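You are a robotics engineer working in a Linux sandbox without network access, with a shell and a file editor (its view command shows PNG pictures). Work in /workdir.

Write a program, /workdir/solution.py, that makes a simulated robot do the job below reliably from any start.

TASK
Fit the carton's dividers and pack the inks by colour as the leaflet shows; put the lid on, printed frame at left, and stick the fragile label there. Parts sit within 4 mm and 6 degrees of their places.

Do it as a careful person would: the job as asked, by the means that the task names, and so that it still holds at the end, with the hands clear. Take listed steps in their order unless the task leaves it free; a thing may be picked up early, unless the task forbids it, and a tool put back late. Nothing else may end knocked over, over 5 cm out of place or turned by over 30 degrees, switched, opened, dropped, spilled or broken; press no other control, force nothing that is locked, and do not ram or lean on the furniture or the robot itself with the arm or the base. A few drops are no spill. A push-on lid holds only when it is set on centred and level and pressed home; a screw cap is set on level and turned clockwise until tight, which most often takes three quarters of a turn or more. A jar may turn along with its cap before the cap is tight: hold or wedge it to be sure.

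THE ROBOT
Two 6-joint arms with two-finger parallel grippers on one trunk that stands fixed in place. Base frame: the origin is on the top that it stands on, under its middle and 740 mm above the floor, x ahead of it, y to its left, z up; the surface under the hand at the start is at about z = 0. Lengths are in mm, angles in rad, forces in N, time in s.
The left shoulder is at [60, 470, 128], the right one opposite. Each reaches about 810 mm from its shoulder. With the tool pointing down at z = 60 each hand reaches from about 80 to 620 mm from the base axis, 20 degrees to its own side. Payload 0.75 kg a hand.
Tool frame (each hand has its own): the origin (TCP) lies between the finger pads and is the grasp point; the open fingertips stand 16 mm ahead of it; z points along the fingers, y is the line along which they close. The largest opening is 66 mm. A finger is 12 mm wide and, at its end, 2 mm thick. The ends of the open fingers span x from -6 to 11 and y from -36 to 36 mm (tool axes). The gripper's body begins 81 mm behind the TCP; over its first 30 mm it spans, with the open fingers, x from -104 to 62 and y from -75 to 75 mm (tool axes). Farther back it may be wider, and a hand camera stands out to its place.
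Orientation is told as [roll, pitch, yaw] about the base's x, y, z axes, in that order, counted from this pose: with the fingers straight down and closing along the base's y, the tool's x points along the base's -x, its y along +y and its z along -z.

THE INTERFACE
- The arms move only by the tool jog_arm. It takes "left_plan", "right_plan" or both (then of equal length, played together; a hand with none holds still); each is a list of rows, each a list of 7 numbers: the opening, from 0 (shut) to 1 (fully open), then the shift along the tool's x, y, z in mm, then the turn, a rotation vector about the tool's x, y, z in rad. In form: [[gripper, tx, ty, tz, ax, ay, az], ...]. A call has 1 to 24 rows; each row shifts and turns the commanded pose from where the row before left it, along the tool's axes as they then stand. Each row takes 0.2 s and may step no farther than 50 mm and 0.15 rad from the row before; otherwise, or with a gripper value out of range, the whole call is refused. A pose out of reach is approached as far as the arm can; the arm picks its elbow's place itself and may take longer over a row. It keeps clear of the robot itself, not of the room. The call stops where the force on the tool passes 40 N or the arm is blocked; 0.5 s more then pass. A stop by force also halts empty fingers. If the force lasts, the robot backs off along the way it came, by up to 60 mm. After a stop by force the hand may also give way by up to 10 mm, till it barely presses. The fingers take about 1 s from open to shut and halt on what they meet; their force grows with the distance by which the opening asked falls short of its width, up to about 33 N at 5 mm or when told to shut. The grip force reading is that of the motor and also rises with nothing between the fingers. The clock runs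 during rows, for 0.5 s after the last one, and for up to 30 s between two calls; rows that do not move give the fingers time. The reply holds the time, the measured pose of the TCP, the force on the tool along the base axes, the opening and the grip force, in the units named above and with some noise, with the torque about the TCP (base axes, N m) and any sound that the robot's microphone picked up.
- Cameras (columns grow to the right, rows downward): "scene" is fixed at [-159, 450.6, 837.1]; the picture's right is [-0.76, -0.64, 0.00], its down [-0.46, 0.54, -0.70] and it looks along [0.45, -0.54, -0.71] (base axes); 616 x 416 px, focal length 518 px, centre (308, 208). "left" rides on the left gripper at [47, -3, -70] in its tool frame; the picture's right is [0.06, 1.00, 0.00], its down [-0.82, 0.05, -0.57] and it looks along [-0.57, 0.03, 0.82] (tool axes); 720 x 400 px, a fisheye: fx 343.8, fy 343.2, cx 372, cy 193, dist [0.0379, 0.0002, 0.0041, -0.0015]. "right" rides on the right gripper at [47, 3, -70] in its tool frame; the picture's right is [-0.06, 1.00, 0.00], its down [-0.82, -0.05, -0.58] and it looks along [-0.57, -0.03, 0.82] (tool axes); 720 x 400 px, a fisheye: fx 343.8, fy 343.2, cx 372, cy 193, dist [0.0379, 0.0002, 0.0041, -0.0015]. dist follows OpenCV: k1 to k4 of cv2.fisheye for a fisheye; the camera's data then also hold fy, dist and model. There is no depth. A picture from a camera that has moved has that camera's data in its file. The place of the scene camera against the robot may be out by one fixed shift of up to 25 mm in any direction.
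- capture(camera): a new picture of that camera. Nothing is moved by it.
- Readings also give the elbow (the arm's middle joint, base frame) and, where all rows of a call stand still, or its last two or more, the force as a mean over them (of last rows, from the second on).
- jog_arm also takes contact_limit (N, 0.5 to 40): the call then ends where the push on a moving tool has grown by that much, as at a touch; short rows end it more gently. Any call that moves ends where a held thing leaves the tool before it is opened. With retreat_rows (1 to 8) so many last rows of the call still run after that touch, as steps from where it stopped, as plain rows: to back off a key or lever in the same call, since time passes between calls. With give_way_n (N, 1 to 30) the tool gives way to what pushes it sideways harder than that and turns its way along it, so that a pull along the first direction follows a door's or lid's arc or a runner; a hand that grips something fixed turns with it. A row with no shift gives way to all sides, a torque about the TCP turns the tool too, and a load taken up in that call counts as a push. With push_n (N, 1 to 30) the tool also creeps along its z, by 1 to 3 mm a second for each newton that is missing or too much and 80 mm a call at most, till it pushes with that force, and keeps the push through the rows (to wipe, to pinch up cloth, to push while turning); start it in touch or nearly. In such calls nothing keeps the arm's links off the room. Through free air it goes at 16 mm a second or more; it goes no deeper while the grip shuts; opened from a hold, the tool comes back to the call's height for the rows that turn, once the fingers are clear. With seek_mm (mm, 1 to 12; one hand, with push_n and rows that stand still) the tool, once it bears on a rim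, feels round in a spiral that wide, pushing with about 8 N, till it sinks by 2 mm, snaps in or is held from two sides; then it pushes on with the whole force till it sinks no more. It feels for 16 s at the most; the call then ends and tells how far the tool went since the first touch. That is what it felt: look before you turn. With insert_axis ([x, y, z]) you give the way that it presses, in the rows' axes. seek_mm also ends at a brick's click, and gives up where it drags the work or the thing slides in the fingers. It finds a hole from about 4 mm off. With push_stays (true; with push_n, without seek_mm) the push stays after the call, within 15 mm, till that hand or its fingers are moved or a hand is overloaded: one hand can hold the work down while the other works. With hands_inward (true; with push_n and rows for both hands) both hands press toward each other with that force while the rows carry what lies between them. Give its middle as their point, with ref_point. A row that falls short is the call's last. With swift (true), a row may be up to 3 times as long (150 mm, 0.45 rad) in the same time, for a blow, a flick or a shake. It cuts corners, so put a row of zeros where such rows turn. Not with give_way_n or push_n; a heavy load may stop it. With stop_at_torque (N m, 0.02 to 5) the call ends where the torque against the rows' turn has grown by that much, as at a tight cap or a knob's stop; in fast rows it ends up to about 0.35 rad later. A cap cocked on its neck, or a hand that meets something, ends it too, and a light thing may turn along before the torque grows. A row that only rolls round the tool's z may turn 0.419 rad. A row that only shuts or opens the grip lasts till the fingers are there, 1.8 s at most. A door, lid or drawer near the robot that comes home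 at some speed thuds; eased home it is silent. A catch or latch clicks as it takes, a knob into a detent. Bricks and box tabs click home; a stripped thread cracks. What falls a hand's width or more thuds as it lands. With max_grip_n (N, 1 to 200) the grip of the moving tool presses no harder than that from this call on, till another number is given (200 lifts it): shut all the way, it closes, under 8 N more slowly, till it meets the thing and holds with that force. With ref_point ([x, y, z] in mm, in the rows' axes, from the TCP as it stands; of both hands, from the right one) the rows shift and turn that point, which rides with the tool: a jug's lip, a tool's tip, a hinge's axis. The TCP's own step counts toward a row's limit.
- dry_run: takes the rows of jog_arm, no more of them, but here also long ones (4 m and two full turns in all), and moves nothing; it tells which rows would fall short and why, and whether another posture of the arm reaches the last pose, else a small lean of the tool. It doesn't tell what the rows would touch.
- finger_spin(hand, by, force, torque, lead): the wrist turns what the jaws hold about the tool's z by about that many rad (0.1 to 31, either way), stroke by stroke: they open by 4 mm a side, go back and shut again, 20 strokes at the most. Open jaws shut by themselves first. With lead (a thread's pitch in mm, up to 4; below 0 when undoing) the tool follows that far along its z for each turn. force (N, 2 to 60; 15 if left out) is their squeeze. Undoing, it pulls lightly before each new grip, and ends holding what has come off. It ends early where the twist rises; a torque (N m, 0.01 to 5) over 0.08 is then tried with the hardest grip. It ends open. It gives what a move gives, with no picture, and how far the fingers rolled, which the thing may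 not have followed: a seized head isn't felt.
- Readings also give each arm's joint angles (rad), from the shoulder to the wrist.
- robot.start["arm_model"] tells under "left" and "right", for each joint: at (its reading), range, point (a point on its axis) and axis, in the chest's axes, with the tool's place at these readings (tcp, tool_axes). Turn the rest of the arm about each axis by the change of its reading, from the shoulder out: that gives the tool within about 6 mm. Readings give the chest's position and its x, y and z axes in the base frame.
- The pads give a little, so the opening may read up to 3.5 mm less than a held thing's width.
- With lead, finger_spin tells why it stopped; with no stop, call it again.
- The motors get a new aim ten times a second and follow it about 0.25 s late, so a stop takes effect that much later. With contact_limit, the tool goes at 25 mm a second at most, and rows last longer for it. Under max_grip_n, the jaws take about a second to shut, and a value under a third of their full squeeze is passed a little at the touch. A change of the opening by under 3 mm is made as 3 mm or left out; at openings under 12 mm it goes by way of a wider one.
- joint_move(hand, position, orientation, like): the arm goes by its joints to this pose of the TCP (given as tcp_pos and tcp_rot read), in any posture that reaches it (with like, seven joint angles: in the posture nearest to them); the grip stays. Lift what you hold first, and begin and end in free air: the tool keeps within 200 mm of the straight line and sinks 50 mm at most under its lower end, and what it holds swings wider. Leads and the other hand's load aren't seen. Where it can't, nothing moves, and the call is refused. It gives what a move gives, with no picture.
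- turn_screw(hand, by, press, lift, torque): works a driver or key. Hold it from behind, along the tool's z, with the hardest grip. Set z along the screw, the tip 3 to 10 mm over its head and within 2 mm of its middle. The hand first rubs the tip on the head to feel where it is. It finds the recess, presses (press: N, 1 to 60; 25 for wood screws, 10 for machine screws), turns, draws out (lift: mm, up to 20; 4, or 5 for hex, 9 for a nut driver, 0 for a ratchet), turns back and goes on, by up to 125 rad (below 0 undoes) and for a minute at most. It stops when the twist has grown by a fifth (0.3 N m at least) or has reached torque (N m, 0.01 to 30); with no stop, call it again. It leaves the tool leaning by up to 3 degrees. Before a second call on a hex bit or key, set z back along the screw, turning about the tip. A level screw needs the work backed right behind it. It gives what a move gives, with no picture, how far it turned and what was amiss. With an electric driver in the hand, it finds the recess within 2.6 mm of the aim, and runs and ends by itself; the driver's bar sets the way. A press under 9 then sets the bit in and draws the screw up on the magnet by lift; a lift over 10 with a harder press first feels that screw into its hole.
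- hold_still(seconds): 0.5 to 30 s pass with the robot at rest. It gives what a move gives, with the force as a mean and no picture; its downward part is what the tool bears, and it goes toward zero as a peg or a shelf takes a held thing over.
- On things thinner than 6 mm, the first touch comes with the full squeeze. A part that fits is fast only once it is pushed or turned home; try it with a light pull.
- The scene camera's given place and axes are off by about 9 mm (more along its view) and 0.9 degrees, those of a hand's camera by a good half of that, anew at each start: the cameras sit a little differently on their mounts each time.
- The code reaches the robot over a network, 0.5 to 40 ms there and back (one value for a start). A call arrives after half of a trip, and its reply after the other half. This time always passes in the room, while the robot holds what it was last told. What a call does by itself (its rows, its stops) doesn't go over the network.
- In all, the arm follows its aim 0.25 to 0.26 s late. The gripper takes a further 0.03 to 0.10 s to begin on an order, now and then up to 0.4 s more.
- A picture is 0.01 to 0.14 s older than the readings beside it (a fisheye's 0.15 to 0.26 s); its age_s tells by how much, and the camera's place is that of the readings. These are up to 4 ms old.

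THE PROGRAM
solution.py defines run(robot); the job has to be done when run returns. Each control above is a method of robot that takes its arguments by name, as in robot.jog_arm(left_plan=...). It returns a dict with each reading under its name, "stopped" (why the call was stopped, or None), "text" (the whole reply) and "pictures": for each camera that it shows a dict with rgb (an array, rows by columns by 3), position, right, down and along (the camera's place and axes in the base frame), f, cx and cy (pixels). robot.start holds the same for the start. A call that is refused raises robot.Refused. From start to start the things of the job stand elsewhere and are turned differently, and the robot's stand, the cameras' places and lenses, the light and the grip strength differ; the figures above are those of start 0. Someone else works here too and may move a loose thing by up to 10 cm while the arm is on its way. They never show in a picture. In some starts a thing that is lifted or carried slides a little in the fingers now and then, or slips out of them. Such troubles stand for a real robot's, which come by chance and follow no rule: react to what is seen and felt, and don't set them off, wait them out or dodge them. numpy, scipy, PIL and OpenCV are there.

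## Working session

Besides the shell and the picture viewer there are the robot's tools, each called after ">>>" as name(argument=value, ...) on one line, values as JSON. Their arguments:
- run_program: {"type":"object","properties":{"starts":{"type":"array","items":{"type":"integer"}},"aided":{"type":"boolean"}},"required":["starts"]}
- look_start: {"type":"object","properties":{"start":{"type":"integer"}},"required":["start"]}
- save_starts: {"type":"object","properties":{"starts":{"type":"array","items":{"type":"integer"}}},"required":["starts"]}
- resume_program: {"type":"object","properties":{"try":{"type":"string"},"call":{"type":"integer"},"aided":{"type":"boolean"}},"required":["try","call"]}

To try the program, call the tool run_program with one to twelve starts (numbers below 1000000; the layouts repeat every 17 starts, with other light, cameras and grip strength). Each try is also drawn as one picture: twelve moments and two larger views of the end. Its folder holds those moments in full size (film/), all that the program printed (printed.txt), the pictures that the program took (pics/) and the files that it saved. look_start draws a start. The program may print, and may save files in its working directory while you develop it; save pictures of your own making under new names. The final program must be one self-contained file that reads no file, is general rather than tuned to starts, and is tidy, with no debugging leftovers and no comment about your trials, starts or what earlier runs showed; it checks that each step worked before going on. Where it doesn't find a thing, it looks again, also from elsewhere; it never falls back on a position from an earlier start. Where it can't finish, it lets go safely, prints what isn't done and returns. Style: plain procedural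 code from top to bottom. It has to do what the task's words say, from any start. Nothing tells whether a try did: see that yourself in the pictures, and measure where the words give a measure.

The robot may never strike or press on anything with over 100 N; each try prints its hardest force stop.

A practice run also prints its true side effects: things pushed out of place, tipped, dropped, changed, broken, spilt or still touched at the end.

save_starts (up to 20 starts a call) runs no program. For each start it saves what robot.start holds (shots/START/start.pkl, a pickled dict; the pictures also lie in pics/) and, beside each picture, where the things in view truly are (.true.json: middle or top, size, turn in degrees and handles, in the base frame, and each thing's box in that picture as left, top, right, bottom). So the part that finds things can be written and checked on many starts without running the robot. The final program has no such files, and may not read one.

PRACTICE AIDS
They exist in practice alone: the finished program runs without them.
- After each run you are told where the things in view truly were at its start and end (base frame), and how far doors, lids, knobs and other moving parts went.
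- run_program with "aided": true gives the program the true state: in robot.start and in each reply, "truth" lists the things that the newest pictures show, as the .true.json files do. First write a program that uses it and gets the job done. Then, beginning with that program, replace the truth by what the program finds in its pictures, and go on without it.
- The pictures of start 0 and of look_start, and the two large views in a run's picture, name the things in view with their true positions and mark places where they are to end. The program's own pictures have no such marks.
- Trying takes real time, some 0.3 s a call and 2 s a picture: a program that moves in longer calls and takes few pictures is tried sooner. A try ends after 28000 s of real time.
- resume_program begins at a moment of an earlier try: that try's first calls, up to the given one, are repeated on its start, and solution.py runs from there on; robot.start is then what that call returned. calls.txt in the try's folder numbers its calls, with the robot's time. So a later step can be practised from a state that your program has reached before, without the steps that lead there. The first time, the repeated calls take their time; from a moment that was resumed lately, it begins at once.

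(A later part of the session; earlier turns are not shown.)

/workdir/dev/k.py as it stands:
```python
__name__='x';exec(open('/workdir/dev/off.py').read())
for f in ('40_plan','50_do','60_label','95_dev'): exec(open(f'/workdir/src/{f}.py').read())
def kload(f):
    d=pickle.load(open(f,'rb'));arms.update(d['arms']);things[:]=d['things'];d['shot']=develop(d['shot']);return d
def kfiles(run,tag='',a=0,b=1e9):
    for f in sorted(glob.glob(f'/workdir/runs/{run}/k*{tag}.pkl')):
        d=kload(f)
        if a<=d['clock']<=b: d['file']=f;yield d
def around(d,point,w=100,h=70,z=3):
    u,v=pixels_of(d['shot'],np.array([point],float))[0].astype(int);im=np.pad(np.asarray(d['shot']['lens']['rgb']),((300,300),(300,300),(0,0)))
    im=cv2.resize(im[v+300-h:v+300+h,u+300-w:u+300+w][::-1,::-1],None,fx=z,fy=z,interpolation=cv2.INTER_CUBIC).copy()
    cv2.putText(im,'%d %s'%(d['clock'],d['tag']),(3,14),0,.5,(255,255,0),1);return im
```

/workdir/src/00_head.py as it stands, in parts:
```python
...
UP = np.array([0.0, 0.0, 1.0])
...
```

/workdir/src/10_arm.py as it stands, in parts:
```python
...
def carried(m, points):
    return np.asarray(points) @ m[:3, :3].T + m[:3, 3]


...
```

>>> run_program(starts=[22,30,33,35,36,37,38,39,40,42,47,50], aided=true)

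```text
start 22: the program ran to its end; ended at 425 s after 236 calls; force stops 0; side effects: none; picture: runs/031_start22/film.png
truly, at the start (base frame, mm): shallow carton middle [285.0, -36.0, 31.0], turned -94.0 degrees; long divider middle [372.0, 135.0, 29.0], turned -90.0 degrees; short divider middle [334.0, 135.0, 29.0], turned -90.0 degrees; short divider middle [296.0, 135.0, 29.0], turned -90.0 degrees; short divider middle [258.0, 135.0, 29.0], turned -90.0 degrees; red ink bottle middle [320.0, -397.0, 39.0], turned 129.0 degrees; yellow ink bottle middle [228.0, -474.0, 39.0], turned -99.0 degrees; green ink bottle middle [173.0, -291.0, 39.0], turned 1.0 degrees; blue ink bottle middle [152.0, -125.0, 39.0], turned -22.0 degrees; green ink bottle middle [392.0, -420.0, 39.0], turned -50.0 degrees; blue ink bottle middle [474.0, -439.0, 39.0], turned 38.0 degrees; red ink bottle middle [470.0, -537.0, 39.0], turned 118.0 degrees; yellow ink bottle middle [436.0, -196.0, 39.0], turned 171.0 degrees; carton lid middle [543.0, 135.0, 38.0], turned 158.0 degrees; fragile label middle [428.0, -74.0, 75.0], turned -89.0 degrees; corner post middle [515.0, 438.0, 50.0], turned -90.0 degrees
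truly, at the end (base frame, mm): shallow carton middle [270.0, -122.0, 31.0], turned -90.0 degrees; long divider middle [269.0, -121.0, 30.0], turned -90.0 degrees; short divider middle [269.0, -167.0, 30.0], turned 0.0 degrees; short divider middle [269.0, -121.0, 30.0], turned 0.0 degrees; short divider middle [269.0, -77.0, 30.0], turned 0.0 degrees; red ink bottle middle [320.0, -397.0, 39.0], turned 129.0 degrees; yellow ink bottle middle [228.0, -474.0, 39.0], turned -99.0 degrees; green ink bottle middle [173.0, -291.0, 39.0], turned 1.0 degrees; blue ink bottle middle [152.0, -125.0, 39.0], turned -22.0 degrees; green ink bottle middle [392.0, -420.0, 39.0], turned -50.0 degrees; blue ink bottle middle [474.0, -439.0, 39.0], turned 38.0 degrees; red ink bottle middle [470.0, -537.0, 39.0], turned 118.0 degrees; yellow ink bottle middle [436.0, -196.0, 39.0], turned 171.0 degrees; carton lid middle [543.0, 135.0, 38.0], turned 158.0 degrees; fragile label middle [428.0, -74.0, 75.0], turned -89.0 degrees; drying capsule middle [415.0, 375.0, 12.0], turned -90.0 degrees
Not done: dividers, inks, lid, label - lost sight of the carton

start 30: the program ran to its end; ended at 885 s after 572 calls; force stops 0; side effects: none; picture: runs/031_start30/film.png
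truly, at the start (base frame, mm): shallow carton middle [343.0, -127.0, 31.0], turned 92.0 degrees; long divider middle [372.0, 135.0, 29.0], turned -90.0 degrees; short divider middle [334.0, 135.0, 29.0], turned -90.0 degrees; short divider middle [296.0, 135.0, 29.0], turned -90.0 degrees; short divider middle [258.0, 135.0, 29.0], turned -90.0 degrees; red ink bottle middle [258.0, -385.0, 39.0], turned 129.0 degrees; yellow ink bottle middle [174.0, -323.0, 39.0], turned 137.0 degrees; green ink bottle middle [102.0, -345.0, 39.0], turned 96.0 degrees; blue ink bottle middle [362.0, -389.0, 39.0], turned -156.0 degrees; green ink bottle middle [251.0, -552.0, 39.0], turned -77.0 degrees; blue ink bottle middle [481.0, -381.0, 39.0], turned -168.0 degrees; red ink bottle middle [450.0, -120.0, 39.0], turned 35.0 degrees; yellow ink bottle middle [157.0, -96.0, 39.0], turned 80.0 degrees; carton lid middle [569.0, 191.0, 38.0], turned -165.0 degrees; fragile label middle [443.0, -251.0, 75.0], turned -87.0 degrees; foam corner middle [415.0, 463.0, 15.0], turned -90.0 degrees
truly, at the end (base frame, mm): shallow carton middle [286.0, -40.0, 30.0], turned -95.0 degrees; carton lid middle [284.0, -40.0, 74.0], turned -95.0 degrees; fragile label middle [294.0, 25.0, 88.0], turned -93.0 degrees; desk clock middle [295.0, 372.0, 38.0], turned -180.0 degrees; foam corner middle [415.0, 463.0, 15.0], turned -90.0 degrees; drying capsule middle [415.0, 375.0, 12.0], turned -90.0 degrees; foam corner middle [415.0, 555.0, 15.0], turned -90.0 degrees; corner post middle [515.0, 438.0, 50.0], turned -90.0 degrees; corner post middle [515.0, 372.0, 50.0], turned -90.0 degrees; corner post middle [515.0, 504.0, 50.0], turned -90.0 degrees; corner post middle [515.0, 570.0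, 50.0], turned -90.0 degrees; label feeder middle [489.0, -249.0, 38.0], turned -87.0 degrees

start 33: the program ran to its end; ended at 808 s after 512 calls; force stops 0; side effects: none; picture: runs/031_start33/film.png
truly, at the start (base frame, mm): shallow carton middle [269.0, -1.0, 31.0], turned 37.0 degrees; long divider middle [322.0, 235.0, 29.0], turned -90.0 degrees; short divider middle [284.0, 235.0, 29.0], turned -90.0 degrees; short divider middle [246.0, 235.0, 29.0], turned -90.0 degrees; short divider middle [208.0, 235.0, 29.0], turned -90.0 degrees; red ink bottle middle [300.0, -342.0, 39.0], turned -23.0 degrees; yellow ink bottle middle [120.0, -109.0, 39.0], turned 90.0 degrees; green ink bottle middle [171.0, -198.0, 39.0], turned -52.0 degrees; blue ink bottle middle [305.0, -245.0, 39.0], turned -125.0 degrees; green ink bottle middle [403.0, -309.0, 39.0], turned 173.0 degrees; blue ink bottle middle [463.0, -176.0, 39.0], turned -64.0 degrees; red ink bottle middle [105.0, 13.0, 39.0], turned -122.0 degrees; yellow ink bottle middle [218.0, -348.0, 39.0], turned 15.0 degrees; carton lid middle [470.0, 283.0, 38.0], turned 11.0 degrees; fragile label middle [400.0, -40.0, 75.0], turned -90.0 degrees; label feeder middle [446.0, -40.0, 38.0], turned -90.0 degrees
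truly, at the end (base frame, mm): shallow carton middle [241.0, 33.0, 30.0], turned -92.0 degrees; carton lid middle [241.0, 33.0, 74.0], turned -92.0 degrees; fragile label middle [244.0, 100.0, 88.0], turned -90.0 degrees; desk clock middle [245.0, 472.0, 38.0], turned -180.0 degrees; foam corner middle [235.0, 563.0, 15.0], turned -90.0 degrees; drying capsule middle [365.0, 475.0, 12.0], turned -90.0 degrees; foam corner middle [365.0, 563.0, 15.0], turned -90.0 degrees; corner post middle [465.0, 472.0, 50.0], turned -90.0 degrees; foam corner middle [235.0, 655.0, 15.0], turned -90.0 degrees; corner post middle [465.0, 538.0, 50.0], turned -90.0 degrees; foam corner middle [365.0, 655.0, 15.0], turned -90.0 degrees; corner post middle [465.0, 604.0, 50.0], turned -90.0 degrees; corner post middle [465.0, 670.0, 50.0], turned -90.0 degrees

start 35: the program ran to its end; ended at 449 s after 263 calls; force stops 0; side effects: none; picture: runs/031_start35/film.png
truly, at the start (base frame, mm): shallow carton middle [291.0, -7.0, 31.0], turned 85.0 degrees; long divider middle [372.0, 235.0, 29.0], turned -90.0 degrees; short divider middle [334.0, 235.0, 29.0], turned -90.0 degrees; short divider middle [296.0, 235.0, 29.0], turned -90.0 degrees; short divider middle [258.0, 235.0, 29.0], turned -90.0 degrees; red ink bottle middle [402.0, -421.0, 39.0], turned -113.0 degrees; yellow ink bottle middle [274.0, -386.0, 39.0], turned 161.0 degrees; green ink bottle middle [151.0, -188.0, 39.0], turned 105.0 degrees; blue ink bottle middle [214.0, -279.0, 39.0], turned 89.0 degrees; green ink bottle middle [152.0, -29.0, 39.0], turned 0.0 degrees; blue ink bottle middle [185.0, -106.0, 39.0], turned 136.0 degrees; red ink bottle middle [280.0, -236.0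, 39.0], turned 72.0 degrees; yellow ink bottle middle [485.0, -241.0, 39.0], turned 177.0 degrees; carton lid middle [515.0, 334.0, 38.0], turned 109.0 degrees; fragile label middle [434.0, 69.0, 75.0], turned -110.0 degrees; label feeder middle [477.0, 54.0, 38.0], turned -110.0 degrees
truly, at the end (base frame, mm): shallow carton middle [281.0, -17.0, 31.0], turned -90.0 degrees; long divider middle [281.0, -17.0, 30.0], turned -89.0 degrees; short divider middle [282.0, -62.0, 30.0], turned 1.0 degrees; short divider middle [281.0, -17.0, 30.0], turned 1.0 degrees; short divider middle [281.0, 29.0, 30.0], turned 1.0 degrees; red ink bottle middle [402.0, -421.0, 39.0], turned -113.0 degrees; yellow ink bottle middle [274.0, -386.0, 39.0], turned 161.0 degrees; green ink bottle middle [150.0, -188.0, 39.0], turned 105.0 degrees; blue ink bottle middle [214.0, -279.0, 39.0], turned 89.0 degrees; green ink bottle middle [152.0, -29.0, 39.0], turned 0.0 degrees; blue ink bottle middle [191.0, -235.0, 19.0], turned 65.0 degrees; red ink bottle middle [302.0, -39.0, 46.0], turned 82.0 degrees; yellow ink bottle middle [303.0, -85.0, 46.0], turned -176.0 degrees; carton lid middle [515.0, 334.0, 38.0], turned 109.0 degrees; fragile label middle [434.0, 69.0, 75.0], turned -110.0 degrees; desk clock middle [295.0, 472.0, 38.0], turned -180.0 degrees
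Not done: inks, lid, label - no grip reaches the blue ink

start 36: the program ran to its end; ended at 811 s after 520 calls; force stops 0; side effects: none; picture: runs/031_start36/film.png
truly, at the start (base frame, mm): shallow carton middle [307.0, -188.0, 31.0], turned -166.0 degrees; long divider middle [372.0, 135.0, 29.0], turned -90.0 degrees; short divider middle [334.0, 135.0, 29.0], turned -90.0 degrees; short divider middle [296.0, 135.0, 29.0], turned -90.0 degrees; short divider middle [258.0, 135.0, 29.0], turned -90.0 degrees; red ink bottle middle [287.0, -421.0, 39.0], turned -151.0 degrees; yellow ink bottle middle [245.0, -500.0, 39.0], turned -158.0 degrees; green ink bottle middle [358.0, -421.0, 39.0], turned -98.0 degrees; blue ink bottle middle [506.0, -436.0, 39.0], turned 61.0 degrees; green ink bottle middle [507.0, -238.0, 39.0], turned 24.0 degrees; blue ink bottle middle [324.0, -343.0, 39.0], turned 92.0 degrees; red ink bottle middle [129.0, -315.0, 39.0], turned -104.0 degrees; yellow ink bottle middle [148.0, -130.0, 39.0], turned 62.0 degrees; carton lid middle [586.0, 238.0, 38.0], turned -29.0 degrees; fragile label middle [448.0, -122.0, 75.0], turned -89.0 degrees; foam corner middle [415.0, 463.0, 15.0], turned -90.0 degrees
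truly, at the end (base frame, mm): shallow carton middle [279.0, -41.0, 30.0], turned -90.0 degrees; carton lid middle [278.0, -42.0, 74.0], turned -90.0 degrees; fragile label middle [279.0, 25.0, 88.0], turned -88.0 degrees; desk clock middle [295.0, 372.0, 38.0], turned -180.0 degrees; foam corner middle [415.0, 463.0, 15.0], turned -90.0 degrees; drying capsule middle [415.0, 375.0, 12.0], turned -90.0 degrees; corner post middle [515.0, 438.0, 50.0], turned -90.0 degrees; corner post middle [515.0, 372.0, 50.0], turned -90.0 degrees; corner post middle [515.0, 504.0, 50.0], turned -90.0 degrees

start 37: the program ran to its end; ended at 852 s after 543 calls; force stops 0; side effects: none; picture: runs/031_start37/film.png
truly, at the start (base frame, mm): shallow carton middle [293.0, -61.0, 31.0], turned -90.0 degrees; long divider middle [372.0, 185.0, 29.0], turned -90.0 degrees; short divider middle [334.0, 185.0, 29.0], turned -90.0 degrees; short divider middle [296.0, 185.0, 29.0], turned -90.0 degrees; short divider middle [258.0, 185.0, 29.0], turned -90.0 degrees; red ink bottle middle [492.0, -439.0, 39.0], turned 173.0 degrees; yellow ink bottle middle [264.0, -238.0, 39.0], turned -87.0 degrees; green ink bottle middle [133.0, 11.0, 39.0], turned 43.0 degrees; blue ink bottle middle [497.0, -251.0, 39.0], turned -14.0 degrees; green ink bottle middle [431.0, 12.0, 39.0], turned 167.0 degrees; blue ink bottle middle [127.0, -90.0, 39.0], turned 119.0 degrees; red ink bottle middle [270.0, -521.0, 39.0], turned -148.0 degrees; yellow ink bottle middle [333.0, -339.0, 39.0], turned -23.0 degrees; carton lid middle [555.0, 230.0, 38.0], turned -98.0 degrees; fragile label middle [444.0, -133.0, 75.0], turned -82.0 degrees; label feeder middle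 [490.0, -127.0, 38.0], turned -82.0 degrees
truly, at the end (base frame, mm): shallow carton middle [276.0, -23.0, 30.0], turned -90.0 degrees; carton lid middle [275.0, -24.0, 74.0], turned -90.0 degrees; fragile label middle [274.0, 43.0, 88.0], turned -88.0 degrees; desk clock middle [295.0, 422.0, 38.0], turned -180.0 degrees; foam corner middle [285.0, 513.0, 15.0], turned -90.0 degrees; foam corner middle [285.0, 605.0, 15.0], turned -90.0 degrees; drying capsule middle [415.0, 425.0, 12.0], turned -90.0 degrees; foam corner middle [415.0, 513.0, 15.0], turned -90.0 degrees; foam corner middle [415.0, 605.0, 15.0], turned -90.0 degrees; corner post middle [515.0, 422.0, 50.0], turned -90.0 degrees; corner post middle [515.0, 488.0, 50.0], turned -90.0 degrees; corner post middle [515.0, 554.0, 50.0], turned -90.0 degrees; corner post middle [515.0, 620.0, 50.0], turned -90.0 degrees

start 38: the program ran to its end; ended at 809 s after 523 calls; force stops 0; side effects: none; picture: runs/031_start38/film.png
truly, at the start (base frame, mm): shallow carton middle [284.0, 28.0, 31.0], turned -165.0 degrees; long divider middle [372.0, 285.0, 29.0], turned -90.0 degrees; short divider middle [334.0, 285.0, 29.0], turned -90.0 degrees; short divider middle [296.0, 285.0, 29.0], turned -90.0 degrees; short divider middle [258.0, 285.0, 29.0], turned -90.0 degrees; red ink bottle middle [388.0, -250.0, 39.0], turned -117.0 degrees; yellow ink bottle middle [287.0, -162.0, 39.0], turned 123.0 degrees; green ink bottle middle [119.0, -17.0, 39.0], turned -29.0 degrees; blue ink bottle middle [450.0, -134.0, 39.0], turned 81.0 degrees; green ink bottle middle [477.0, 132.0, 39.0], turned -70.0 degrees; blue ink bottle middle [171.0, -109.0, 39.0], turned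 -1.0 degrees; red ink bottle middle [207.0, -271.0, 39.0], turned -163.0 degrees; yellow ink bottle middle [300.0, -368.0, 39.0], turned -92.0 degrees; carton lid middle [467.0, 335.0, 38.0], turned -91.0 degrees; fragile label middle [430.0, 12.0, 75.0], turned -92.0 degrees; label feeder middle [476.0, 10.0, 38.0], turned -92.0 degrees
truly, at the end (base frame, mm): shallow carton middle [272.0, -14.0, 30.0], turned -91.0 degrees; carton lid middle [271.0, -13.0, 74.0], turned -91.0 degrees; fragile label middle [270.0, 55.0, 88.0], turned -93.0 degrees; desk clock middle [295.0, 522.0, 38.0], turned -180.0 degrees; foam corner middle [285.0, 613.0, 15.0], turned -90.0 degrees; drying capsule middle [415.0, 525.0, 12.0], turned -90.0 degrees; foam corner middle [415.0, 613.0, 15.0], turned -90.0 degrees; corner post middle [515.0, 522.0, 50.0], turned -90.0 degrees; corner post middle [515.0, 588.0, 50.0], turned -90.0 degrees; foam corner middle [415.0, 705.0, 15.0], turned -90.0 degrees; corner post middle [515.0, 654.0, 50.0], turned -90.0 degrees

start 39: the program ran to its end; ended at 924 s after 602 calls; force stops 0; side effects: none; picture: runs/031_start39/film.png
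truly, at the start (base frame, mm): shallow carton middle [285.0, -36.0, 31.0], turned -94.0 degrees; long divider middle [372.0, 135.0, 29.0], turned -90.0 degrees; short divider middle [334.0, 135.0, 29.0], turned -90.0 degrees; short divider middle [296.0, 135.0, 29.0], turned -90.0 degrees; short divider middle [258.0, 135.0, 29.0], turned -90.0 degrees; red ink bottle middle [320.0, -397.0, 39.0], turned 129.0 degrees; yellow ink bottle middle [228.0, -474.0, 39.0], turned -99.0 degrees; green ink bottle middle [173.0, -291.0, 39.0], turned 1.0 degrees; blue ink bottle middle [152.0, -125.0, 39.0], turned -22.0 degrees; green ink bottle middle [392.0, -420.0, 39.0], turned -50.0 degrees; blue ink bottle middle [474.0, -439.0, 39.0], turned 38.0 degrees; red ink bottle middle [470.0, -537.0, 39.0], turned 118.0 degrees; yellow ink bottle middle [436.0, -196.0, 39.0], turned 171.0 degrees; carton lid middle [543.0, 135.0, 38.0], turned 158.0 degrees; fragile label middle [428.0, -74.0, 75.0], turned -89.0 degrees; foam corner middle [415.0, 463.0, 15.0], turned -90.0 degrees
truly, at the end (base frame, mm): shallow carton middle [276.0, -108.0, 30.0], turned -90.0 degrees; carton lid middle [276.0, -108.0, 74.0], turned -89.0 degrees; fragile label middle [274.0, -43.0, 88.0], turned -91.0 degrees; desk clock middle [295.0, 372.0, 38.0], turned -180.0 degrees; drying capsule middle [415.0, 375.0, 12.0], turned -90.0 degrees; corner post middle [515.0, 438.0, 50.0], turned -90.0 degrees; corner post middle [515.0, 372.0, 50.0], turned -90.0 degrees; corner post middle [515.0, 504.0, 50.0], turned -90.0 degrees

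start 40: the program ran to its end; ended at 810 s after 523 calls; force stops 0; side effects: none; picture: runs/031_start40/film.png
truly, at the start (base frame, mm): shallow carton middle [303.0, 29.0, 31.0], turned -89.0 degrees; long divider middle [372.0, 285.0, 29.0], turned -90.0 degrees; short divider middle [334.0, 285.0, 29.0], turned -90.0 degrees; short divider middle [296.0, 285.0, 29.0], turned -90.0 degrees; short divider middle [258.0, 285.0, 29.0], turned -90.0 degrees; red ink bottle middle [99.0, -68.0, 39.0], turned 129.0 degrees; yellow ink bottle middle [335.0, -409.0, 39.0], turned -72.0 degrees; green ink bottle middle [125.0, -341.0, 39.0], turned 16.0 degrees; blue ink bottle middle [154.0, -150.0, 39.0], turned 163.0 degrees; green ink bottle middle [290.0, -185.0, 39.0], turned 127.0 degrees; blue ink bottle middle [477.0, -235.0, 39.0], turned 21.0 degrees; red ink bottle middle [179.0, -89.0, 39.0], turned 7.0 degrees; yellow ink bottle middle [372.0, -202.0, 39.0], turned 105.0 degrees; carton lid middle [467.0, 272.0, 38.0], turned -87.0 degrees; fragile label middle [430.0, -6.0, 75.0], turned -86.0 degrees; label feeder middle [476.0, -2.0, 38.0], turned -86.0 degrees
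truly, at the end (base frame, mm): shallow carton middle [266.0, 53.0, 30.0], turned -90.0 degrees; carton lid middle [267.0, 54.0, 74.0], turned -90.0 degrees; fragile label middle [266.0, 121.0, 88.0], turned -88.0 degrees; desk clock middle [295.0, 522.0, 38.0], turned -180.0 degrees; foam corner middle [285.0, 613.0, 15.0], turned -90.0 degrees; drying capsule middle [415.0, 525.0, 12.0], turned -90.0 degrees; foam corner middle [415.0, 613.0, 15.0], turned -90.0 degrees; corner post middle [515.0, 522.0, 50.0], turned -90.0 degrees; foam corner middle [285.0, 705.0, 15.0], turned -90.0 degrees; corner post middle [515.0, 588.0, 50.0], turned -90.0 degrees; foam corner middle [415.0, 705.0, 15.0], turned -90.0 degrees; corner post middle [515.0, 654.0, 50.0], turned -90.0 degrees

start 42: the program ran to its end; ended at 805 s after 524 calls; force stops 0; side effects: none; picture: runs/031_start42/film.png
truly, at the start (base frame, mm): shallow carton middle [303.0, 21.0, 31.0], turned -93.0 degrees; long divider middle [372.0, 285.0, 29.0], turned -90.0 degrees; short divider middle [334.0, 285.0, 29.0], turned -90.0 degrees; short divider middle [296.0, 285.0, 29.0], turned -90.0 degrees; short divider middle [258.0, 285.0, 29.0], turned -90.0 degrees; red ink bottle middle [427.0, -387.0, 39.0], turned 113.0 degrees; yellow ink bottle middle [421.0, -217.0, 39.0], turned -74.0 degrees; green ink bottle middle [448.0, -101.0, 39.0], turned -96.0 degrees; blue ink bottle middle [262.0, -225.0, 39.0], turned -86.0 degrees; green ink bottle middle [181.0, -46.0, 39.0], turned -97.0 degrees; blue ink bottle middle [249.0, -153.0, 39.0], turned -123.0 degrees; red ink bottle middle [379.0, -149.0, 39.0], turned -81.0 degrees; yellow ink bottle middle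 [285.0, -294.0, 39.0], turned 75.0 degrees; carton lid middle [466.0, 303.0, 38.0], turned -98.0 degrees; fragile label middle [415.0, 12.0, 75.0], turned -92.0 degrees; label feeder middle [461.0, 10.0, 38.0], turned -92.0 degrees
truly, at the end (base frame, mm): shallow carton middle [283.0, -8.0, 30.0], turned -96.0 degrees; short divider middle [279.0, -52.0, 30.0], turned -5.0 degrees; short divider middle [284.0, -8.0, 30.0], turned -6.0 degrees; short divider middle [288.0, 37.0, 30.0], turned -4.0 degrees; red ink bottle middle [268.0, 63.0, 46.0], turned 137.0 degrees; green ink bottle middle [261.0, -28.0, 46.0], turned -13.0 degrees; blue ink bottle middle [257.0, -74.0, 48.0], turned -158.0 degrees; yellow ink bottle middle [264.0, 19.0, 46.0], turned -101.0 degrees; carton lid middle [309.0, -18.0, 88.0], turned -97.0 degrees; fragile label middle [322.0, 44.0, 110.0], turned -98.0 degrees; desk clock middle [295.0, 522.0, 38.0], turned -180.0 degrees; foam corner middle [285.0, 613.0, 15.0], turned -90.0 degrees; drying capsule middle [415.0, 525.0, 12.0], turned -90.0 degrees; foam corner middle [415.0, 613.0, 15.0], turned -90.0 degrees; corner post middle [515.0, 522.0, 50.0], turned -90.0 degrees; foam corner middle [285.0, 705.0, 15.0], turned -90.0 degrees
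Not done: label - lost sight of the lid

start 47: the program ran to its end; ended at 854 s after 543 calls; force stops 0; side effects: none; picture: runs/031_start47/film.png
truly, at the start (base frame, mm): shallow carton middle [343.0, -127.0, 31.0], turned 92.0 degrees; long divider middle [372.0, 135.0, 29.0], turned -90.0 degrees; short divider middle [334.0, 135.0, 29.0], turned -90.0 degrees; short divider middle [296.0, 135.0, 29.0], turned -90.0 degrees; short divider middle [258.0, 135.0, 29.0], turned -90.0 degrees; red ink bottle middle [258.0, -385.0, 39.0], turned 129.0 degrees; yellow ink bottle middle [174.0, -323.0, 39.0], turned 137.0 degrees; green ink bottle middle [102.0, -345.0, 39.0], turned 96.0 degrees; blue ink bottle middle [362.0, -389.0, 39.0], turned -156.0 degrees; green ink bottle middle [251.0, -552.0, 39.0], turned -77.0 degrees; blue ink bottle middle [481.0, -381.0, 39.0], turned -168.0 degrees; red ink bottle middle [450.0, -120.0, 39.0], turned 35.0 degrees; yellow ink bottle middle [157.0, -96.0, 39.0], turned 80.0 degrees; carton lid middle [569.0, 191.0, 38.0], turned -165.0 degrees; fragile label middle [443.0, -251.0, 75.0], turned -87.0 degrees; foam corner middle [415.0, 463.0, 15.0], turned -90.0 degrees
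truly, at the end (base frame, mm): shallow carton middle [277.0, -41.0, 30.0], turned -90.0 degrees; carton lid middle [277.0, -39.0, 74.0], turned -90.0 degrees; fragile label middle [279.0, 26.0, 88.0], turned -88.0 degrees; desk clock middle [295.0, 372.0, 38.0], turned -180.0 degrees; foam corner middle [285.0, 463.0, 15.0], turned -90.0 degrees; foam corner middle [285.0, 555.0, 15.0], turned -90.0 degrees; foam corner middle [415.0, 463.0, 15.0], turned -90.0 degrees; foam corner middle [415.0, 555.0, 15.0], turned -90.0 degrees; corner post middle [515.0, 438.0, 50.0], turned -90.0 degrees; corner post middle [515.0, 372.0, 50.0], turned -90.0 degrees; corner post middle [515.0, 504.0, 50.0], turned -90.0 degrees; corner post middle [515.0, 570.0, 50.0], turned -90.0 degrees; label feeder middle [489.0, -249.0, 38.0], turned -87.0 degrees

start 50: the program ran to its end; ended at 345 s after 226 calls; force stops 0; side effects: none; picture: runs/031_start50/film.png
truly, at the start (base frame, mm): shallow carton middle [269.0, -1.0, 31.0], turned 37.0 degrees; long divider middle [322.0, 235.0, 29.0], turned -90.0 degrees; short divider middle [284.0, 235.0, 29.0], turned -90.0 degrees; short divider middle [246.0, 235.0, 29.0], turned -90.0 degrees; short divider middle [208.0, 235.0, 29.0], turned -90.0 degrees; red ink bottle middle [300.0, -342.0, 39.0], turned -23.0 degrees; yellow ink bottle middle [120.0, -109.0, 39.0], turned 90.0 degrees; green ink bottle middle [171.0, -198.0, 39.0], turned -52.0 degrees; blue ink bottle middle [305.0, -245.0, 39.0], turned -125.0 degrees; green ink bottle middle [403.0, -309.0, 39.0], turned 173.0 degrees; blue ink bottle middle [463.0, -176.0, 39.0], turned -64.0 degrees; red ink bottle middle [105.0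, 13.0, 39.0], turned -122.0 degrees; yellow ink bottle middle [218.0, -348.0, 39.0], turned 15.0 degrees; carton lid middle [470.0, 283.0, 38.0], turned 11.0 degrees; fragile label middle [400.0, -40.0, 75.0], turned -90.0 degrees; label feeder middle [446.0, -40.0, 38.0], turned -90.0 degrees
truly, at the end (base frame, mm): shallow carton middle [236.0, 40.0, 31.0], turned -90.0 degrees; long divider middle [217.0, 56.0, 36.0], turned -90.0 degrees; short divider middle [284.0, 235.0, 29.0], turned -90.0 degrees; short divider middle [246.0, 235.0, 29.0], turned -90.0 degrees; short divider middle [208.0, 235.0, 29.0], turned -90.0 degrees; red ink bottle middle [300.0, -342.0, 39.0], turned -23.0 degrees; yellow ink bottle middle [120.0, -109.0, 39.0], turned 90.0 degrees; green ink bottle middle [171.0, -198.0, 39.0], turned -52.0 degrees; blue ink bottle middle [305.0, -245.0, 39.0], turned -125.0 degrees; green ink bottle middle [403.0, -309.0, 39.0], turned 173.0 degrees; blue ink bottle middle [463.0, -176.0, 39.0], turned -64.0 degrees; red ink bottle middle [105.0, 13.0, 39.0], turned -122.0 degrees; yellow ink bottle middle [218.0, -348.0, 39.0], turned 15.0 degrees; carton lid middle [470.0, 283.0, 38.0], turned 11.0 degrees; fragile label middle [400.0, -40.0, 75.0], turned -90.0 degrees; desk clock middle [245.0, 472.0, 38.0], turned -180.0 degrees
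Not done: dividers, inks, lid, label - lost sight of the carton
```

```bash
cd /workdir; cp solution.py dev/sol_031.py; python3 dev/sum.py 031 50 | cut -c1-900
```

```text
031_start22 425s label 94.5 236.9 z75 yaw -247 lid z38 t0 | 329:NOTE doubt short divider; 345:NOTE doubt short divider; 353:NOTE doubt short divider; 353:UNSEATED short divider; 358:MOVED short divider [269.3 -75.9] [ 320.4 -116.8]; 382:q carton 0.19 0.35 moved 97.0; 389:q carton 0.15 0.15 moved 15.7; 391:q carton 0.14 0.14 moved 15.0; 394:q carton 0.12 0.12 moved 8.7; 397:q carton 0.01 0.01 moved 1.4; 401:q carton 0.03 0.03 moved 6.1; 401:STUCK lost sight of the carton
031_start30 885s label 0.6 4.3 z88 yaw 2 lid z74 t0 | 229:BLOCKED short divider; 242:BLOCKED short divider; 391:NOTE doubt yellow ink; 427:OFF red ink [-0.2, 2.7, 0.5, 0.0, 0.0]; 724:MOVED lid [574.3 190.2] [169.6 198.8]; 794:q lid 0.58 0.58 moved 0.9; 880:OFF label [0.1, 4.8, 1.5, 2.0, 0.0]
031_start33 808s label -0.9 0.7 z88 yaw 2 lid z74 t0 | 434:OFF blue ink [1.2, 2.9, 1.5, 0.0, 0.0]; 599:OFF yellow ink [3.1, -2.9, 1.5, 0.0, 0.0]; 666:q carton 0.54 0.54 moved 0.5; 720:q lid 0.60 0.60 moved 0.7; 802:OFF label [-1.6, 7.7, 1.5, 2.0, 0.0]
031_start35 449s label -158.0 162.9 z75 yaw -219 lid z38 t0 | 407:STOP right stopped in row 5 (right hand): the held; 407:SLIPPED blue ink (array([ 186.7, -100.8,  101.2]),; 409:q blue ink 0.07 0.07 moved 2.7; 409:q blue ink 0.00 0.00 moved 0.0; 412:q blue ink 0.23 0.50 moved 158.0; 412:STUCK no grip reaches the blue ink
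031_start36 811s label -0.8 1.0 z88 yaw 2 lid z74 t0 | 210:inhand short [0.59, -0.1, 0.1, -1.9]; 363:NOTE doubt yellow ink; 672:q carton 0.65 0.65 moved 0.3; 722:q lid 0.58 0.58 moved 1.1; 805:OFF label [-2.2, 5.8, 1.5, 3.0, 0.0]
031_start37 852s label -0.8 -1.0 z88 yaw 2 lid z74 t0 | 273:NOTE doubt short divider; 313:NOTE doubt short divider; 382:STOP right stopped in row 5 (right hand): the held; 382:SLIPPED red ink (array([ 277.6, -516.3,  101.5]), ; 576:OFF green ink [2.9, -0.9, 1.5, 0.0, 0.0]; 705:q carton 0.65 0.65 moved 0.4; 763:q lid 0.51 0.51 moved 1.0; 846:OFF label [-2.8, 8.0, 1.5, 2.0, 0.0]
031_start38 810s label -1.8 -2.2 z88 yaw -2 lid z74 t0 | 218:q carton 0.62 0.62 moved 0.5; 458:h green 7; 551:OFF green ink [2.8, -0.8, 1.5, 0.0, 0.0]; 804:OFF label [-5.0, -0.4, 1.5, -2.0, 0.0]
031_start39 924s label 1.2 -0.9 z88 yaw -2 lid z74 t0 | 177:BLOCKED long divider; 192:BLOCKED long divider; 480:STOP right stopped in row 5 (right hand): the held; 480:SLIPPED green ink (array([ 169.7, -289.3,   94.4]); 483:q green ink 0.00 0.29 moved 86.3; 771:MOVED lid [545.6 137.1] [441.3 199.6]; 918:OFF label [-2.9, -3.9, 1.5, -2.0, 0.0]
031_start40 810s label -0.8 -1.0 z88 yaw 2 lid z74 t0 | 371:NOTE miss [ 0.4  1.1  0.4  0.  -0.  -0. ]; 372:RETAKE red ink; 654:OFF red ink [-1.2, -3.1, 1.5, 0.0, 0.0]; 671:q carton 0.64 0.64 moved 0.7; 717:q lid 0.54 0.54 moved 1.2; 805:OFF label [-3.7, 6.2, 1.5, 2.0, 0.0]
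031_start42 805s label 3.1 5.3 z110 yaw -1 lid z88 t32 | 346:NOTE doubt yellow ink; 349:NOTE doubt yellow ink; 358:OFF yellow ink [-1.6, 3.5, 0.5, 0.0, 0.0]; 428:OFF blue ink [0.5, 3.5, 1.5, 0.0, 0.0]; 792:q lid 0.15 0.40 moved 29.3; 793:q lid 0.16 0.36 moved 29.9; 795:q lid 0.14 0.30 moved 30.4; 798:q lid 0.25 0.37 moved 36.5; 800:q lid 0.35 0.35 moved 14.0; 800:STUCK lost sight of the lid
031_start47 854s label 1.2 2.0 z88 yaw 2 lid z74 t0 | 217:inhand short [0.81, -2.0, -0.0, -4.5]; 433:OFF blue ink [-2.3, -2.7, 1.5, 0.0, 0.0]; 689:MOVED lid [574.  189.8] [442.7 199.5]; 764:q lid 0.64 0.64 moved 0.4; 848:OFF label [-0.6, 4.1, 1.5, 3.0, 0.0]
031_start50 345s label -64.1 -303.7 z75 yaw -101 lid z38 t0 | 178:BLOCKED long divider; 182:inhand long  [0.35, -8.4, -1.2, -12.3]; 194:BLOCKED long divider; 197:inhand long  [0.26, -7.5, -1.4, -15.2]; 210:BLOCKED long divider; 213:inhand long  [0.28, -0.6, -0.6, -18.6]; 226:BLOCKED long divider; 230:inhand long  [0.26, -7.7, -1.3, -9.1]; 243:BLOCKED long divider; 246:inhand long  [0.28, -6.3, -1.0, -10.2]; 259:BLOCKED long divider; 263:STOP left stopped in row 5 (left hand): the held t; 263:SLIPPED long divider (array([241.4,  39.9, 106.7]); 275:MOVED long divider [241.1  43.6] [284.5  42.1]; 293:q carton 0.06 0.18 moved 145.1; 300:q carton 0.14 0.14 moved 13.8; 302:q carton 0.13 0.13 moved 15.4; 306:q carton 0.12 0.12 moved 6.1; 313:q carton 0.16 0.16 moved 11.3; 315:q carton 0.16 0.16 moved 14.5; 315:STUCK lost sight of the carton
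```

```bash
cd /workdir && awk '$1>=290 && $1<=392' runs/031_start22/log.txt | cut -c1-140; echo; awk '$1>=150 && $1<=295' runs/031_start50/log.txt | grep -v " T " | cut -c1-140
```

```text
  292       refresh short divider 1.00 1.00 moved 1.3
  294       hover short divider ('1.00 1.00', array([ 0.6, -0.1,  0.1]))
  300 take short divider right mark 7 lean 0.3 1.8 [-1.2 -0.8  0.1]
  311       refresh carton 0.87 0.87 moved 0.4
  311     before true-est [-0.   0.2 -0.3] yaw -0 tilt 1 | carton [-0.3 -1.5  0.5]
  311       in hand 0.75 [ 0.5 -0.5  0.6 -0.1 -0.3  0.1]
  311     over true-est [ 0.4 -0.3 -0.9] yaw -0 tilt 1 | carton [-0.3 -1.5  0.5]
  315       e0 [ 1.6 -0.9  0.1]
  323    lower end [0.  0.5] height 1.6
  329       refresh carton 1.00 1.00 moved 0.4
  329       seated 0.75 [-0.6 -0.2 -4.7  0.1  0.4 -0.2]
  329 NOTE doubt short divider
  345       refresh carton 1.00 1.00 moved 0.4
  345       seated 0.75 [-3.3  0.5  2.3 -0.2 -1.2 -0.4]
  345 NOTE doubt short divider
  353       refresh carton 1.00 1.00 moved 0.1
  353       seated 0.82 [-4.  -0.2 -0.8  0.2 -0.6  0.3]
  353 NOTE doubt short divider
  353     done true-est [ 0.1 -1.   0.5] yaw -0 tilt 0 | carton [-0.4 -1.1  0.5]
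  353 UNSEATED short divider
  358       refresh short divider 0.75 0.83 moved 114.8
  358 MOVED short divider [269.3 -75.9] [ 320.4 -116.8]
  363       refresh short divider 0.96 0.96 moved 6.8
  364       hover short divider ('0.73 1.00', array([5.5, 0.7, 0. ]))
  370 take short divider right mark 9 lean 0.0 1.8 [-0.1 -1.  -0.6]
  382       refresh carton 0.19 0.35 moved 97.0
  389       refresh carton 0.15 0.15 moved 15.7
  391       refresh carton 0.14 0.14 moved 15.0

  151       hover long divider ('0.96 0.65', array([-0.4,  0.3,  0.1]))
  157 take long divider left mark 17 lean 0.3 2.2 [ 0.3 -0.9 -0.3]
  166       refresh carton 0.99 0.99 moved 0.9
  166     before true-est [ 0.  -1.5  0.9] yaw -0 tilt 12 | carton [-1.2  0.4  0.5]
  166       in hand 0.71 [ 1.4  0.4  0.9 -0.  -0.2  0.2]
  166     over true-est [-0.3 -0.4 -0.2] yaw -0 tilt 12 | carton [-1.2  0.4  0.5]
  170       e0 [ 0.4  0.2 -0.1]
  178    lower end [1.1 1.6] height 31.5
  178 BLOCKED long divider
  178     blocked true-est [ 0.2  4.6 -4.2] yaw -0 tilt 17 | carton [-1.2  2.4 -0.5]
  182       refresh carton 0.84 0.84 moved 2.1
  182     before true-est [ 0.4  5.1 -6.5] yaw -0 tilt 7 | carton [-1.1  0.7  0.5]
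  182       in hand 0.35 [ -8.4  -1.2 -12.3   0.3  10.1  -0.2]
  182     over true-est [ 0.4  5.1 -6.5] yaw -0 tilt 7 | carton [-1.1  0.7  0.5]
  186       e0 [-0.  -0.6 -0.2]
  193    lower end [2.4 3.2] height 32.0
  194 BLOCKED long divider
  194     blocked true-est [ 0.7  5.7 -5.4] yaw 0 tilt 18 | carton [-1.1  0.7  0.5]
  197       refresh carton 0.86 0.86 moved 1.0
  197     before true-est [-0.1  4.3 -5.6] yaw -0 tilt 8 | carton [-1.1  1.4  0.5]
  197       in hand 0.26 [ -7.5  -1.4 -15.2   0.2   8.5  -0.3]
  197     over true-est [-0.1  4.3 -5.6] yaw -0 tilt 8 | carton [-1.1  1.4  0.5]
  201       e0 [-1.2  0.8  0.8]
  209    lower end [3.7 1.8] height 31.0
  210 BLOCKED long divider
  210     blocked true-est [ 0.4  5.9 -4.6] yaw -0 tilt 17 | carton [-1.1  1.4  0.5]
  213       refresh carton 0.90 0.90 moved 0.8
  213     before true-est [-0.   4.8 -5.8] yaw -0 tilt 7 | carton [-1.2  1.3  0.5]
  213       in hand 0.28 [ -0.6  -0.6 -18.6   0.1   8.   -0.1]
  213     over true-est [-0.   4.8 -5.8] yaw -0 tilt 7 | carton [-1.2  1.3  0.5]
  217       e0 [-0.3 -0.7 -0.5]
  225    lower end [3.2 2.2] height 22.0
  226 BLOCKED long divider
  226     blocked true-est [-0.2  7.2  5.1] yaw 0 tilt 18 | carton [-1.2  0.3 -0.5]
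  230       refresh carton 0.98 0.98 moved 0.8
  230     before true-est [0.7 8.4 3.1] yaw -0 tilt 8 | carton [-1.3  0.2  0.5]
  230       in hand 0.26 [-7.7 -1.3 -9.1  0.2  3.2 -0.2]
  230     over true-est [0.7 8.4 3.1] yaw -0 tilt 8 | carton [-1.3  0.2  0.5]
  233       e0 [-0.1 -0.3  0.5]
  242    lower end [ 2.6 -0.4] height 21.3
  243 BLOCKED long divider
  243     blocked true-est [0.2 7.3 5.2] yaw -0 tilt 17 | carton [-1.3  0.2  0.5]
  246       refresh carton 0.97 0.97 moved 0.9
  246     before true-est [0.8 8.4 2.9] yaw -0 tilt 7 | carton [-1.3  0.4  0.5]
  246       in hand 0.28 [ -6.3  -1.  -10.2   0.2   3.3  -0.3]
  246     over true-est [0.8 8.4 2.9] yaw -0 tilt 7 | carton [-1.3  0.4  0.5]
  250       e0 [ 0.6 -0.3  0.5]
  259    lower end [1.2 1.8] height 21.5
  259 BLOCKED long divider
  259     blocked true-est [0.5 8.  4.6] yaw -0 tilt 17 | carton [-1.3  0.4  0.5]
  263 STOP left stopped in row 5 (left hand): the held thing left the tool; the commanded pose is now the measured one
  263 SLIPPED long divider (array([241.4,  39.9, 106.7]), array([322.6, 236.1,   6. ]))
  266       refresh long divider 0.80 0.80 moved 3.9
  273       refresh carton 0.98 0.98 moved 1.1
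  275       refresh long divider 0.81 0.95 moved 43.5
  275 MOVED long divider [241.1  43.6] [284.5  42.1]
  277       refresh long divider 0.98 0.98 moved 1.7
  280       hover long divider ('0.87 0.65', array([-0. ,  0.3, -0.1]))
  286 take long divider right mark 16 lean 0.3 2.0 [2.8 1.4 2.5]
  293       refresh carton 0.06 0.18 moved 145.1
```

```bash
cd /workdir && awk '$1>=655' runs/031_start42/log.txt | grep -v " T " | cut -c1-140; echo; awk '$1>=790' runs/031_start30/log.txt | grep -v " T " | cut -c1-140; for s in 33 36 37 38 39 40 47; do grep -A8 "take label" runs/031_start$s/log.txt | grep "take\|in hand\|laid\|pin" | cut -c7-100 | tr '\n' ' ' | tr -s ' '; grep seated runs/031_start$s/log.txt | tail -1 | cut -c12-; done
```

```text
  655 take lid left mark 21 lean 0.3 10.8 [0.2 0.4 0.2]
  665       refresh carton 0.71 0.71 moved 0.6
  665     before true-est [0.3 2.1 0.6] yaw -0 tilt 1 | carton [ 1.4 -0.9 -0.5]
  665       in hand 0.62 [-1.7 -0.2  1.1  0.4  0.  -0.3]
  665     over true-est [ 0.7  0.5 -0.5] yaw -0 tilt 1 | carton [ 1.4 -0.9 -0.5]
  669       e0 [-0.2 -0.6  0.8]
  673    lower end [-1.4 -3.5] height 1.3
  679       refresh lid 0.91 0.91 moved 2.7
  679       seated 0.91 [ 0.  -0.4 -1.5 -0.3 -0.1 -0. ]
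  679     done true-est [-0.6  1.7  0. ] yaw -0 tilt 0 | carton [ 1.4 -1.9 -0.5]
  679 CHECK lid
  681       refresh label 1.00 1.00 moved 0.9
  691       hover label ('1.00 1.00', array([ 1.3, -0. ,  0.1]))
  697 take label left mark 1 lean 1.4 0.3 [-0.4 -0.2  0. ]
  699     lifted true-est [-1.1 -0.8  2.6] yaw -1 tilt 12 | carton [ 1.4 -1.9 -0.5]
  705       refresh lid 0.86 0.86 moved 1.2
  705     before true-est [-0.1  0.1  1.3] yaw -2 tilt 26 | carton [ 1.4 -1.9 -0.5]
  705       in hand 0.84 [1.9 0.2 0.3] -0.6744346313878402 azimuth 0.30000000000000004
  709    laid [ 0.4 -0.6  0.   0.   0.1  0.3]
  722    pin [1.9 0.8 3.3]
  792       refresh lid 0.15 0.40 moved 29.3
  793       refresh lid 0.16 0.36 moved 29.9
  795       refresh lid 0.14 0.30 moved 30.4
  798       refresh lid 0.25 0.37 moved 36.5
  800       refresh lid 0.35 0.35 moved 14.0
  800 STUCK lost sight of the lid

  794       refresh lid 0.58 0.58 moved 0.9
  794     before true-est [-0.4 -0.7 -0.1] yaw 3 tilt 27 | carton [-3.5 -0.4 -0.5]
  794       in hand 0.86 [ 0.3 -1.1  2.3] -0.0476039959891357 azimuth 2.5915926535897933
  798    laid [ 0.2  1.9  1.6  0.1  0.3 -0.2]
  812    pin [ 3.4 -0.4  3. ]
  880       refresh lid 0.88 0.88 moved 4.8
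  880       seated 1.00 [-0.3  2.8  3.7 -0.4  0.4  1.5]
  880     done true-est [0.1 4.8 1.5] yaw 2 tilt 0 | carton [-0.5 -5.4 -0.5]
take label right mark 6 lean 1.4 0.3 [0.1 0.5 0.4] in hand 0.87 [ 0.2 -1. 2.7] 0.3850640691847369 azimuth 2.5915926535897933 laid [ 0.2 0. 1.1 0.2 0.3 -0. ] pin [ 1.4 -1. 3.2]  seated 1.00 [-0.5  1.2  0.9 -0.2  0.3  1.5]
take label right mark 6 lean 1.4 0.3 [-0.1 -0.4 0.6] in hand 0.86 [ 0.9 -0.7 1.4] -0.3296770311061268 azimuth 2.5915926535897933 laid [-0.4 0.2 1.1 -0. 0.1 0. ] pin [ 1.1 -2. 3.3]  seated 1.00 [-1.6  0.8  0.5 -0.3  0.2  1.4]
take label right mark 5 lean 1.4 0.8 [-0.2 0.4 0.9] in hand 0.87 [ 2.1 -0.2 1.5] 0.09201435660586345 azimuth 2.5915926535897933 laid [-0.8 -1.7 0.4 0.1 -0.1 0.4] pin [ 1.2 -1.4 3.5]  seated 1.00 [-1.  -0.7  0.3 -0.   0.2  2.2]
take label left mark 2 lean 1.4 0.4 [ 0.4 0.6 -0.8] in hand 0.88 [ 2.6 -1. 0.1] 0.23957271613559522 azimuth 0.30000000000000004 laid [-0.1 -1.1 1.5 0.1 0.2 -0.1] pin [0. 2.6 3.1]  seated 0.96 [-0.5 -1.6  0.4 -0.8 -0.3 -1.4]
take label left mark 2 lean 1.4 0.4 [-0.1 0.5 0.5] in hand 0.90 [ 2.1 -0.7 0.5] 0.23339869419579976 azimuth 0.30000000000000004 laid [ 0.8 -0.4 0.9 -0.1 -0.2 -0.1] pin [2.1 2.7 3.3]  seated 0.95 [ 0.7 -0.8  0.7 -0.2 -0.3 -1. ]
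take label right mark 4 lean 1.4 0.3 [0.2 0.2 1. ] in hand 0.86 [ 0.6 -1.4 0.8] 0.24993254124905245 azimuth 2.5915926535897933 laid [-0.7 -0.8 0.1 0.2 0.1 0.1] pin [ 0.9 -1.4 3.1]  seated 1.00 [-1.1 -0.3  0.9 -0.2  0.3  1.4]
take label right mark 5 lean 1.4 0.3 [-0.1 0.3 0.6] in hand 0.86 [1.7 0.4 3.2] -0.20150667014755552 azimuth 2.5915926535897933 laid [-0.1 0.3 1.8 0.1 0.1 0.1] pin [ 1.8 -1.5 2.9]  seated 1.00 [-0.9  1.9  0.9 -0.8  0.1  2.1]
```

```bash
cd /workdir && cat > dev/y13.py <<'E'
exec(open('/workdir/dev/k.py').read())
ims=[]
for d in kfiles('031_start50','watch',160,235): ims.append(around(d,carried(d['thing']['pose'],UP*90),150,95,1.6))
for d in kfiles('031_start42','',700,797):
    ims.append(around(d,carried(d['thing']['pose'],UP*40),150,95,1.6))
ims=ims[:9]
while len(ims)%3: ims.append(ims[0]*0)
cv2.imwrite('/workdir/view/a.png',np.vstack([np.hstack(ims[k:k+3]) for k in range(0,len(ims),3)])[...,::-1])
E
python3 dev/y13.py; ls runs/031_start42/film; awk '$2>=698 && $2<=795' runs/031_start42/calls.txt | awk '{printf "%s:%s ",$1,$2}'
```

```text
00_0s.png
01_54s.png
02_121s.png
03_183s.png
04_248s.png
05_328s.png
06_411s.png
07_496s.png
08_571s.png
09_665s.png
10_705s.png
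11_805s.png
460:698.9 461:698.9 462:701.9 463:704.6 464:704.6 465:704.7 466:706.1 467:707.4 468:708.7 469:712.3 470:717.6 471:719.0 472:720.3 473:722.0 474:723.4 475:726.3 476:727.6 477:728.7 478:729.9 479:731.0 480:736.4 481:737.5 482:739.4 483:741.5 484:742.6 485:745.0 486:745.9 487:748.0 488:749.1 489:751.3 490:752.4 491:754.5 492:755.6 493:757.8 494:758.9 495:761.0 496:762.4 497:764.5 498:765.6 499:767.8 500:769.1 501:771.2 502:772.5 503:774.7 504:776.2 505:778.3 506:779.9 507:782.0 508:783.5 509:785.7 510:787.0 511:789.1 512:791.5 513:791.5 514:793.3 515:793.3 516:795.0 517:795.0 
```

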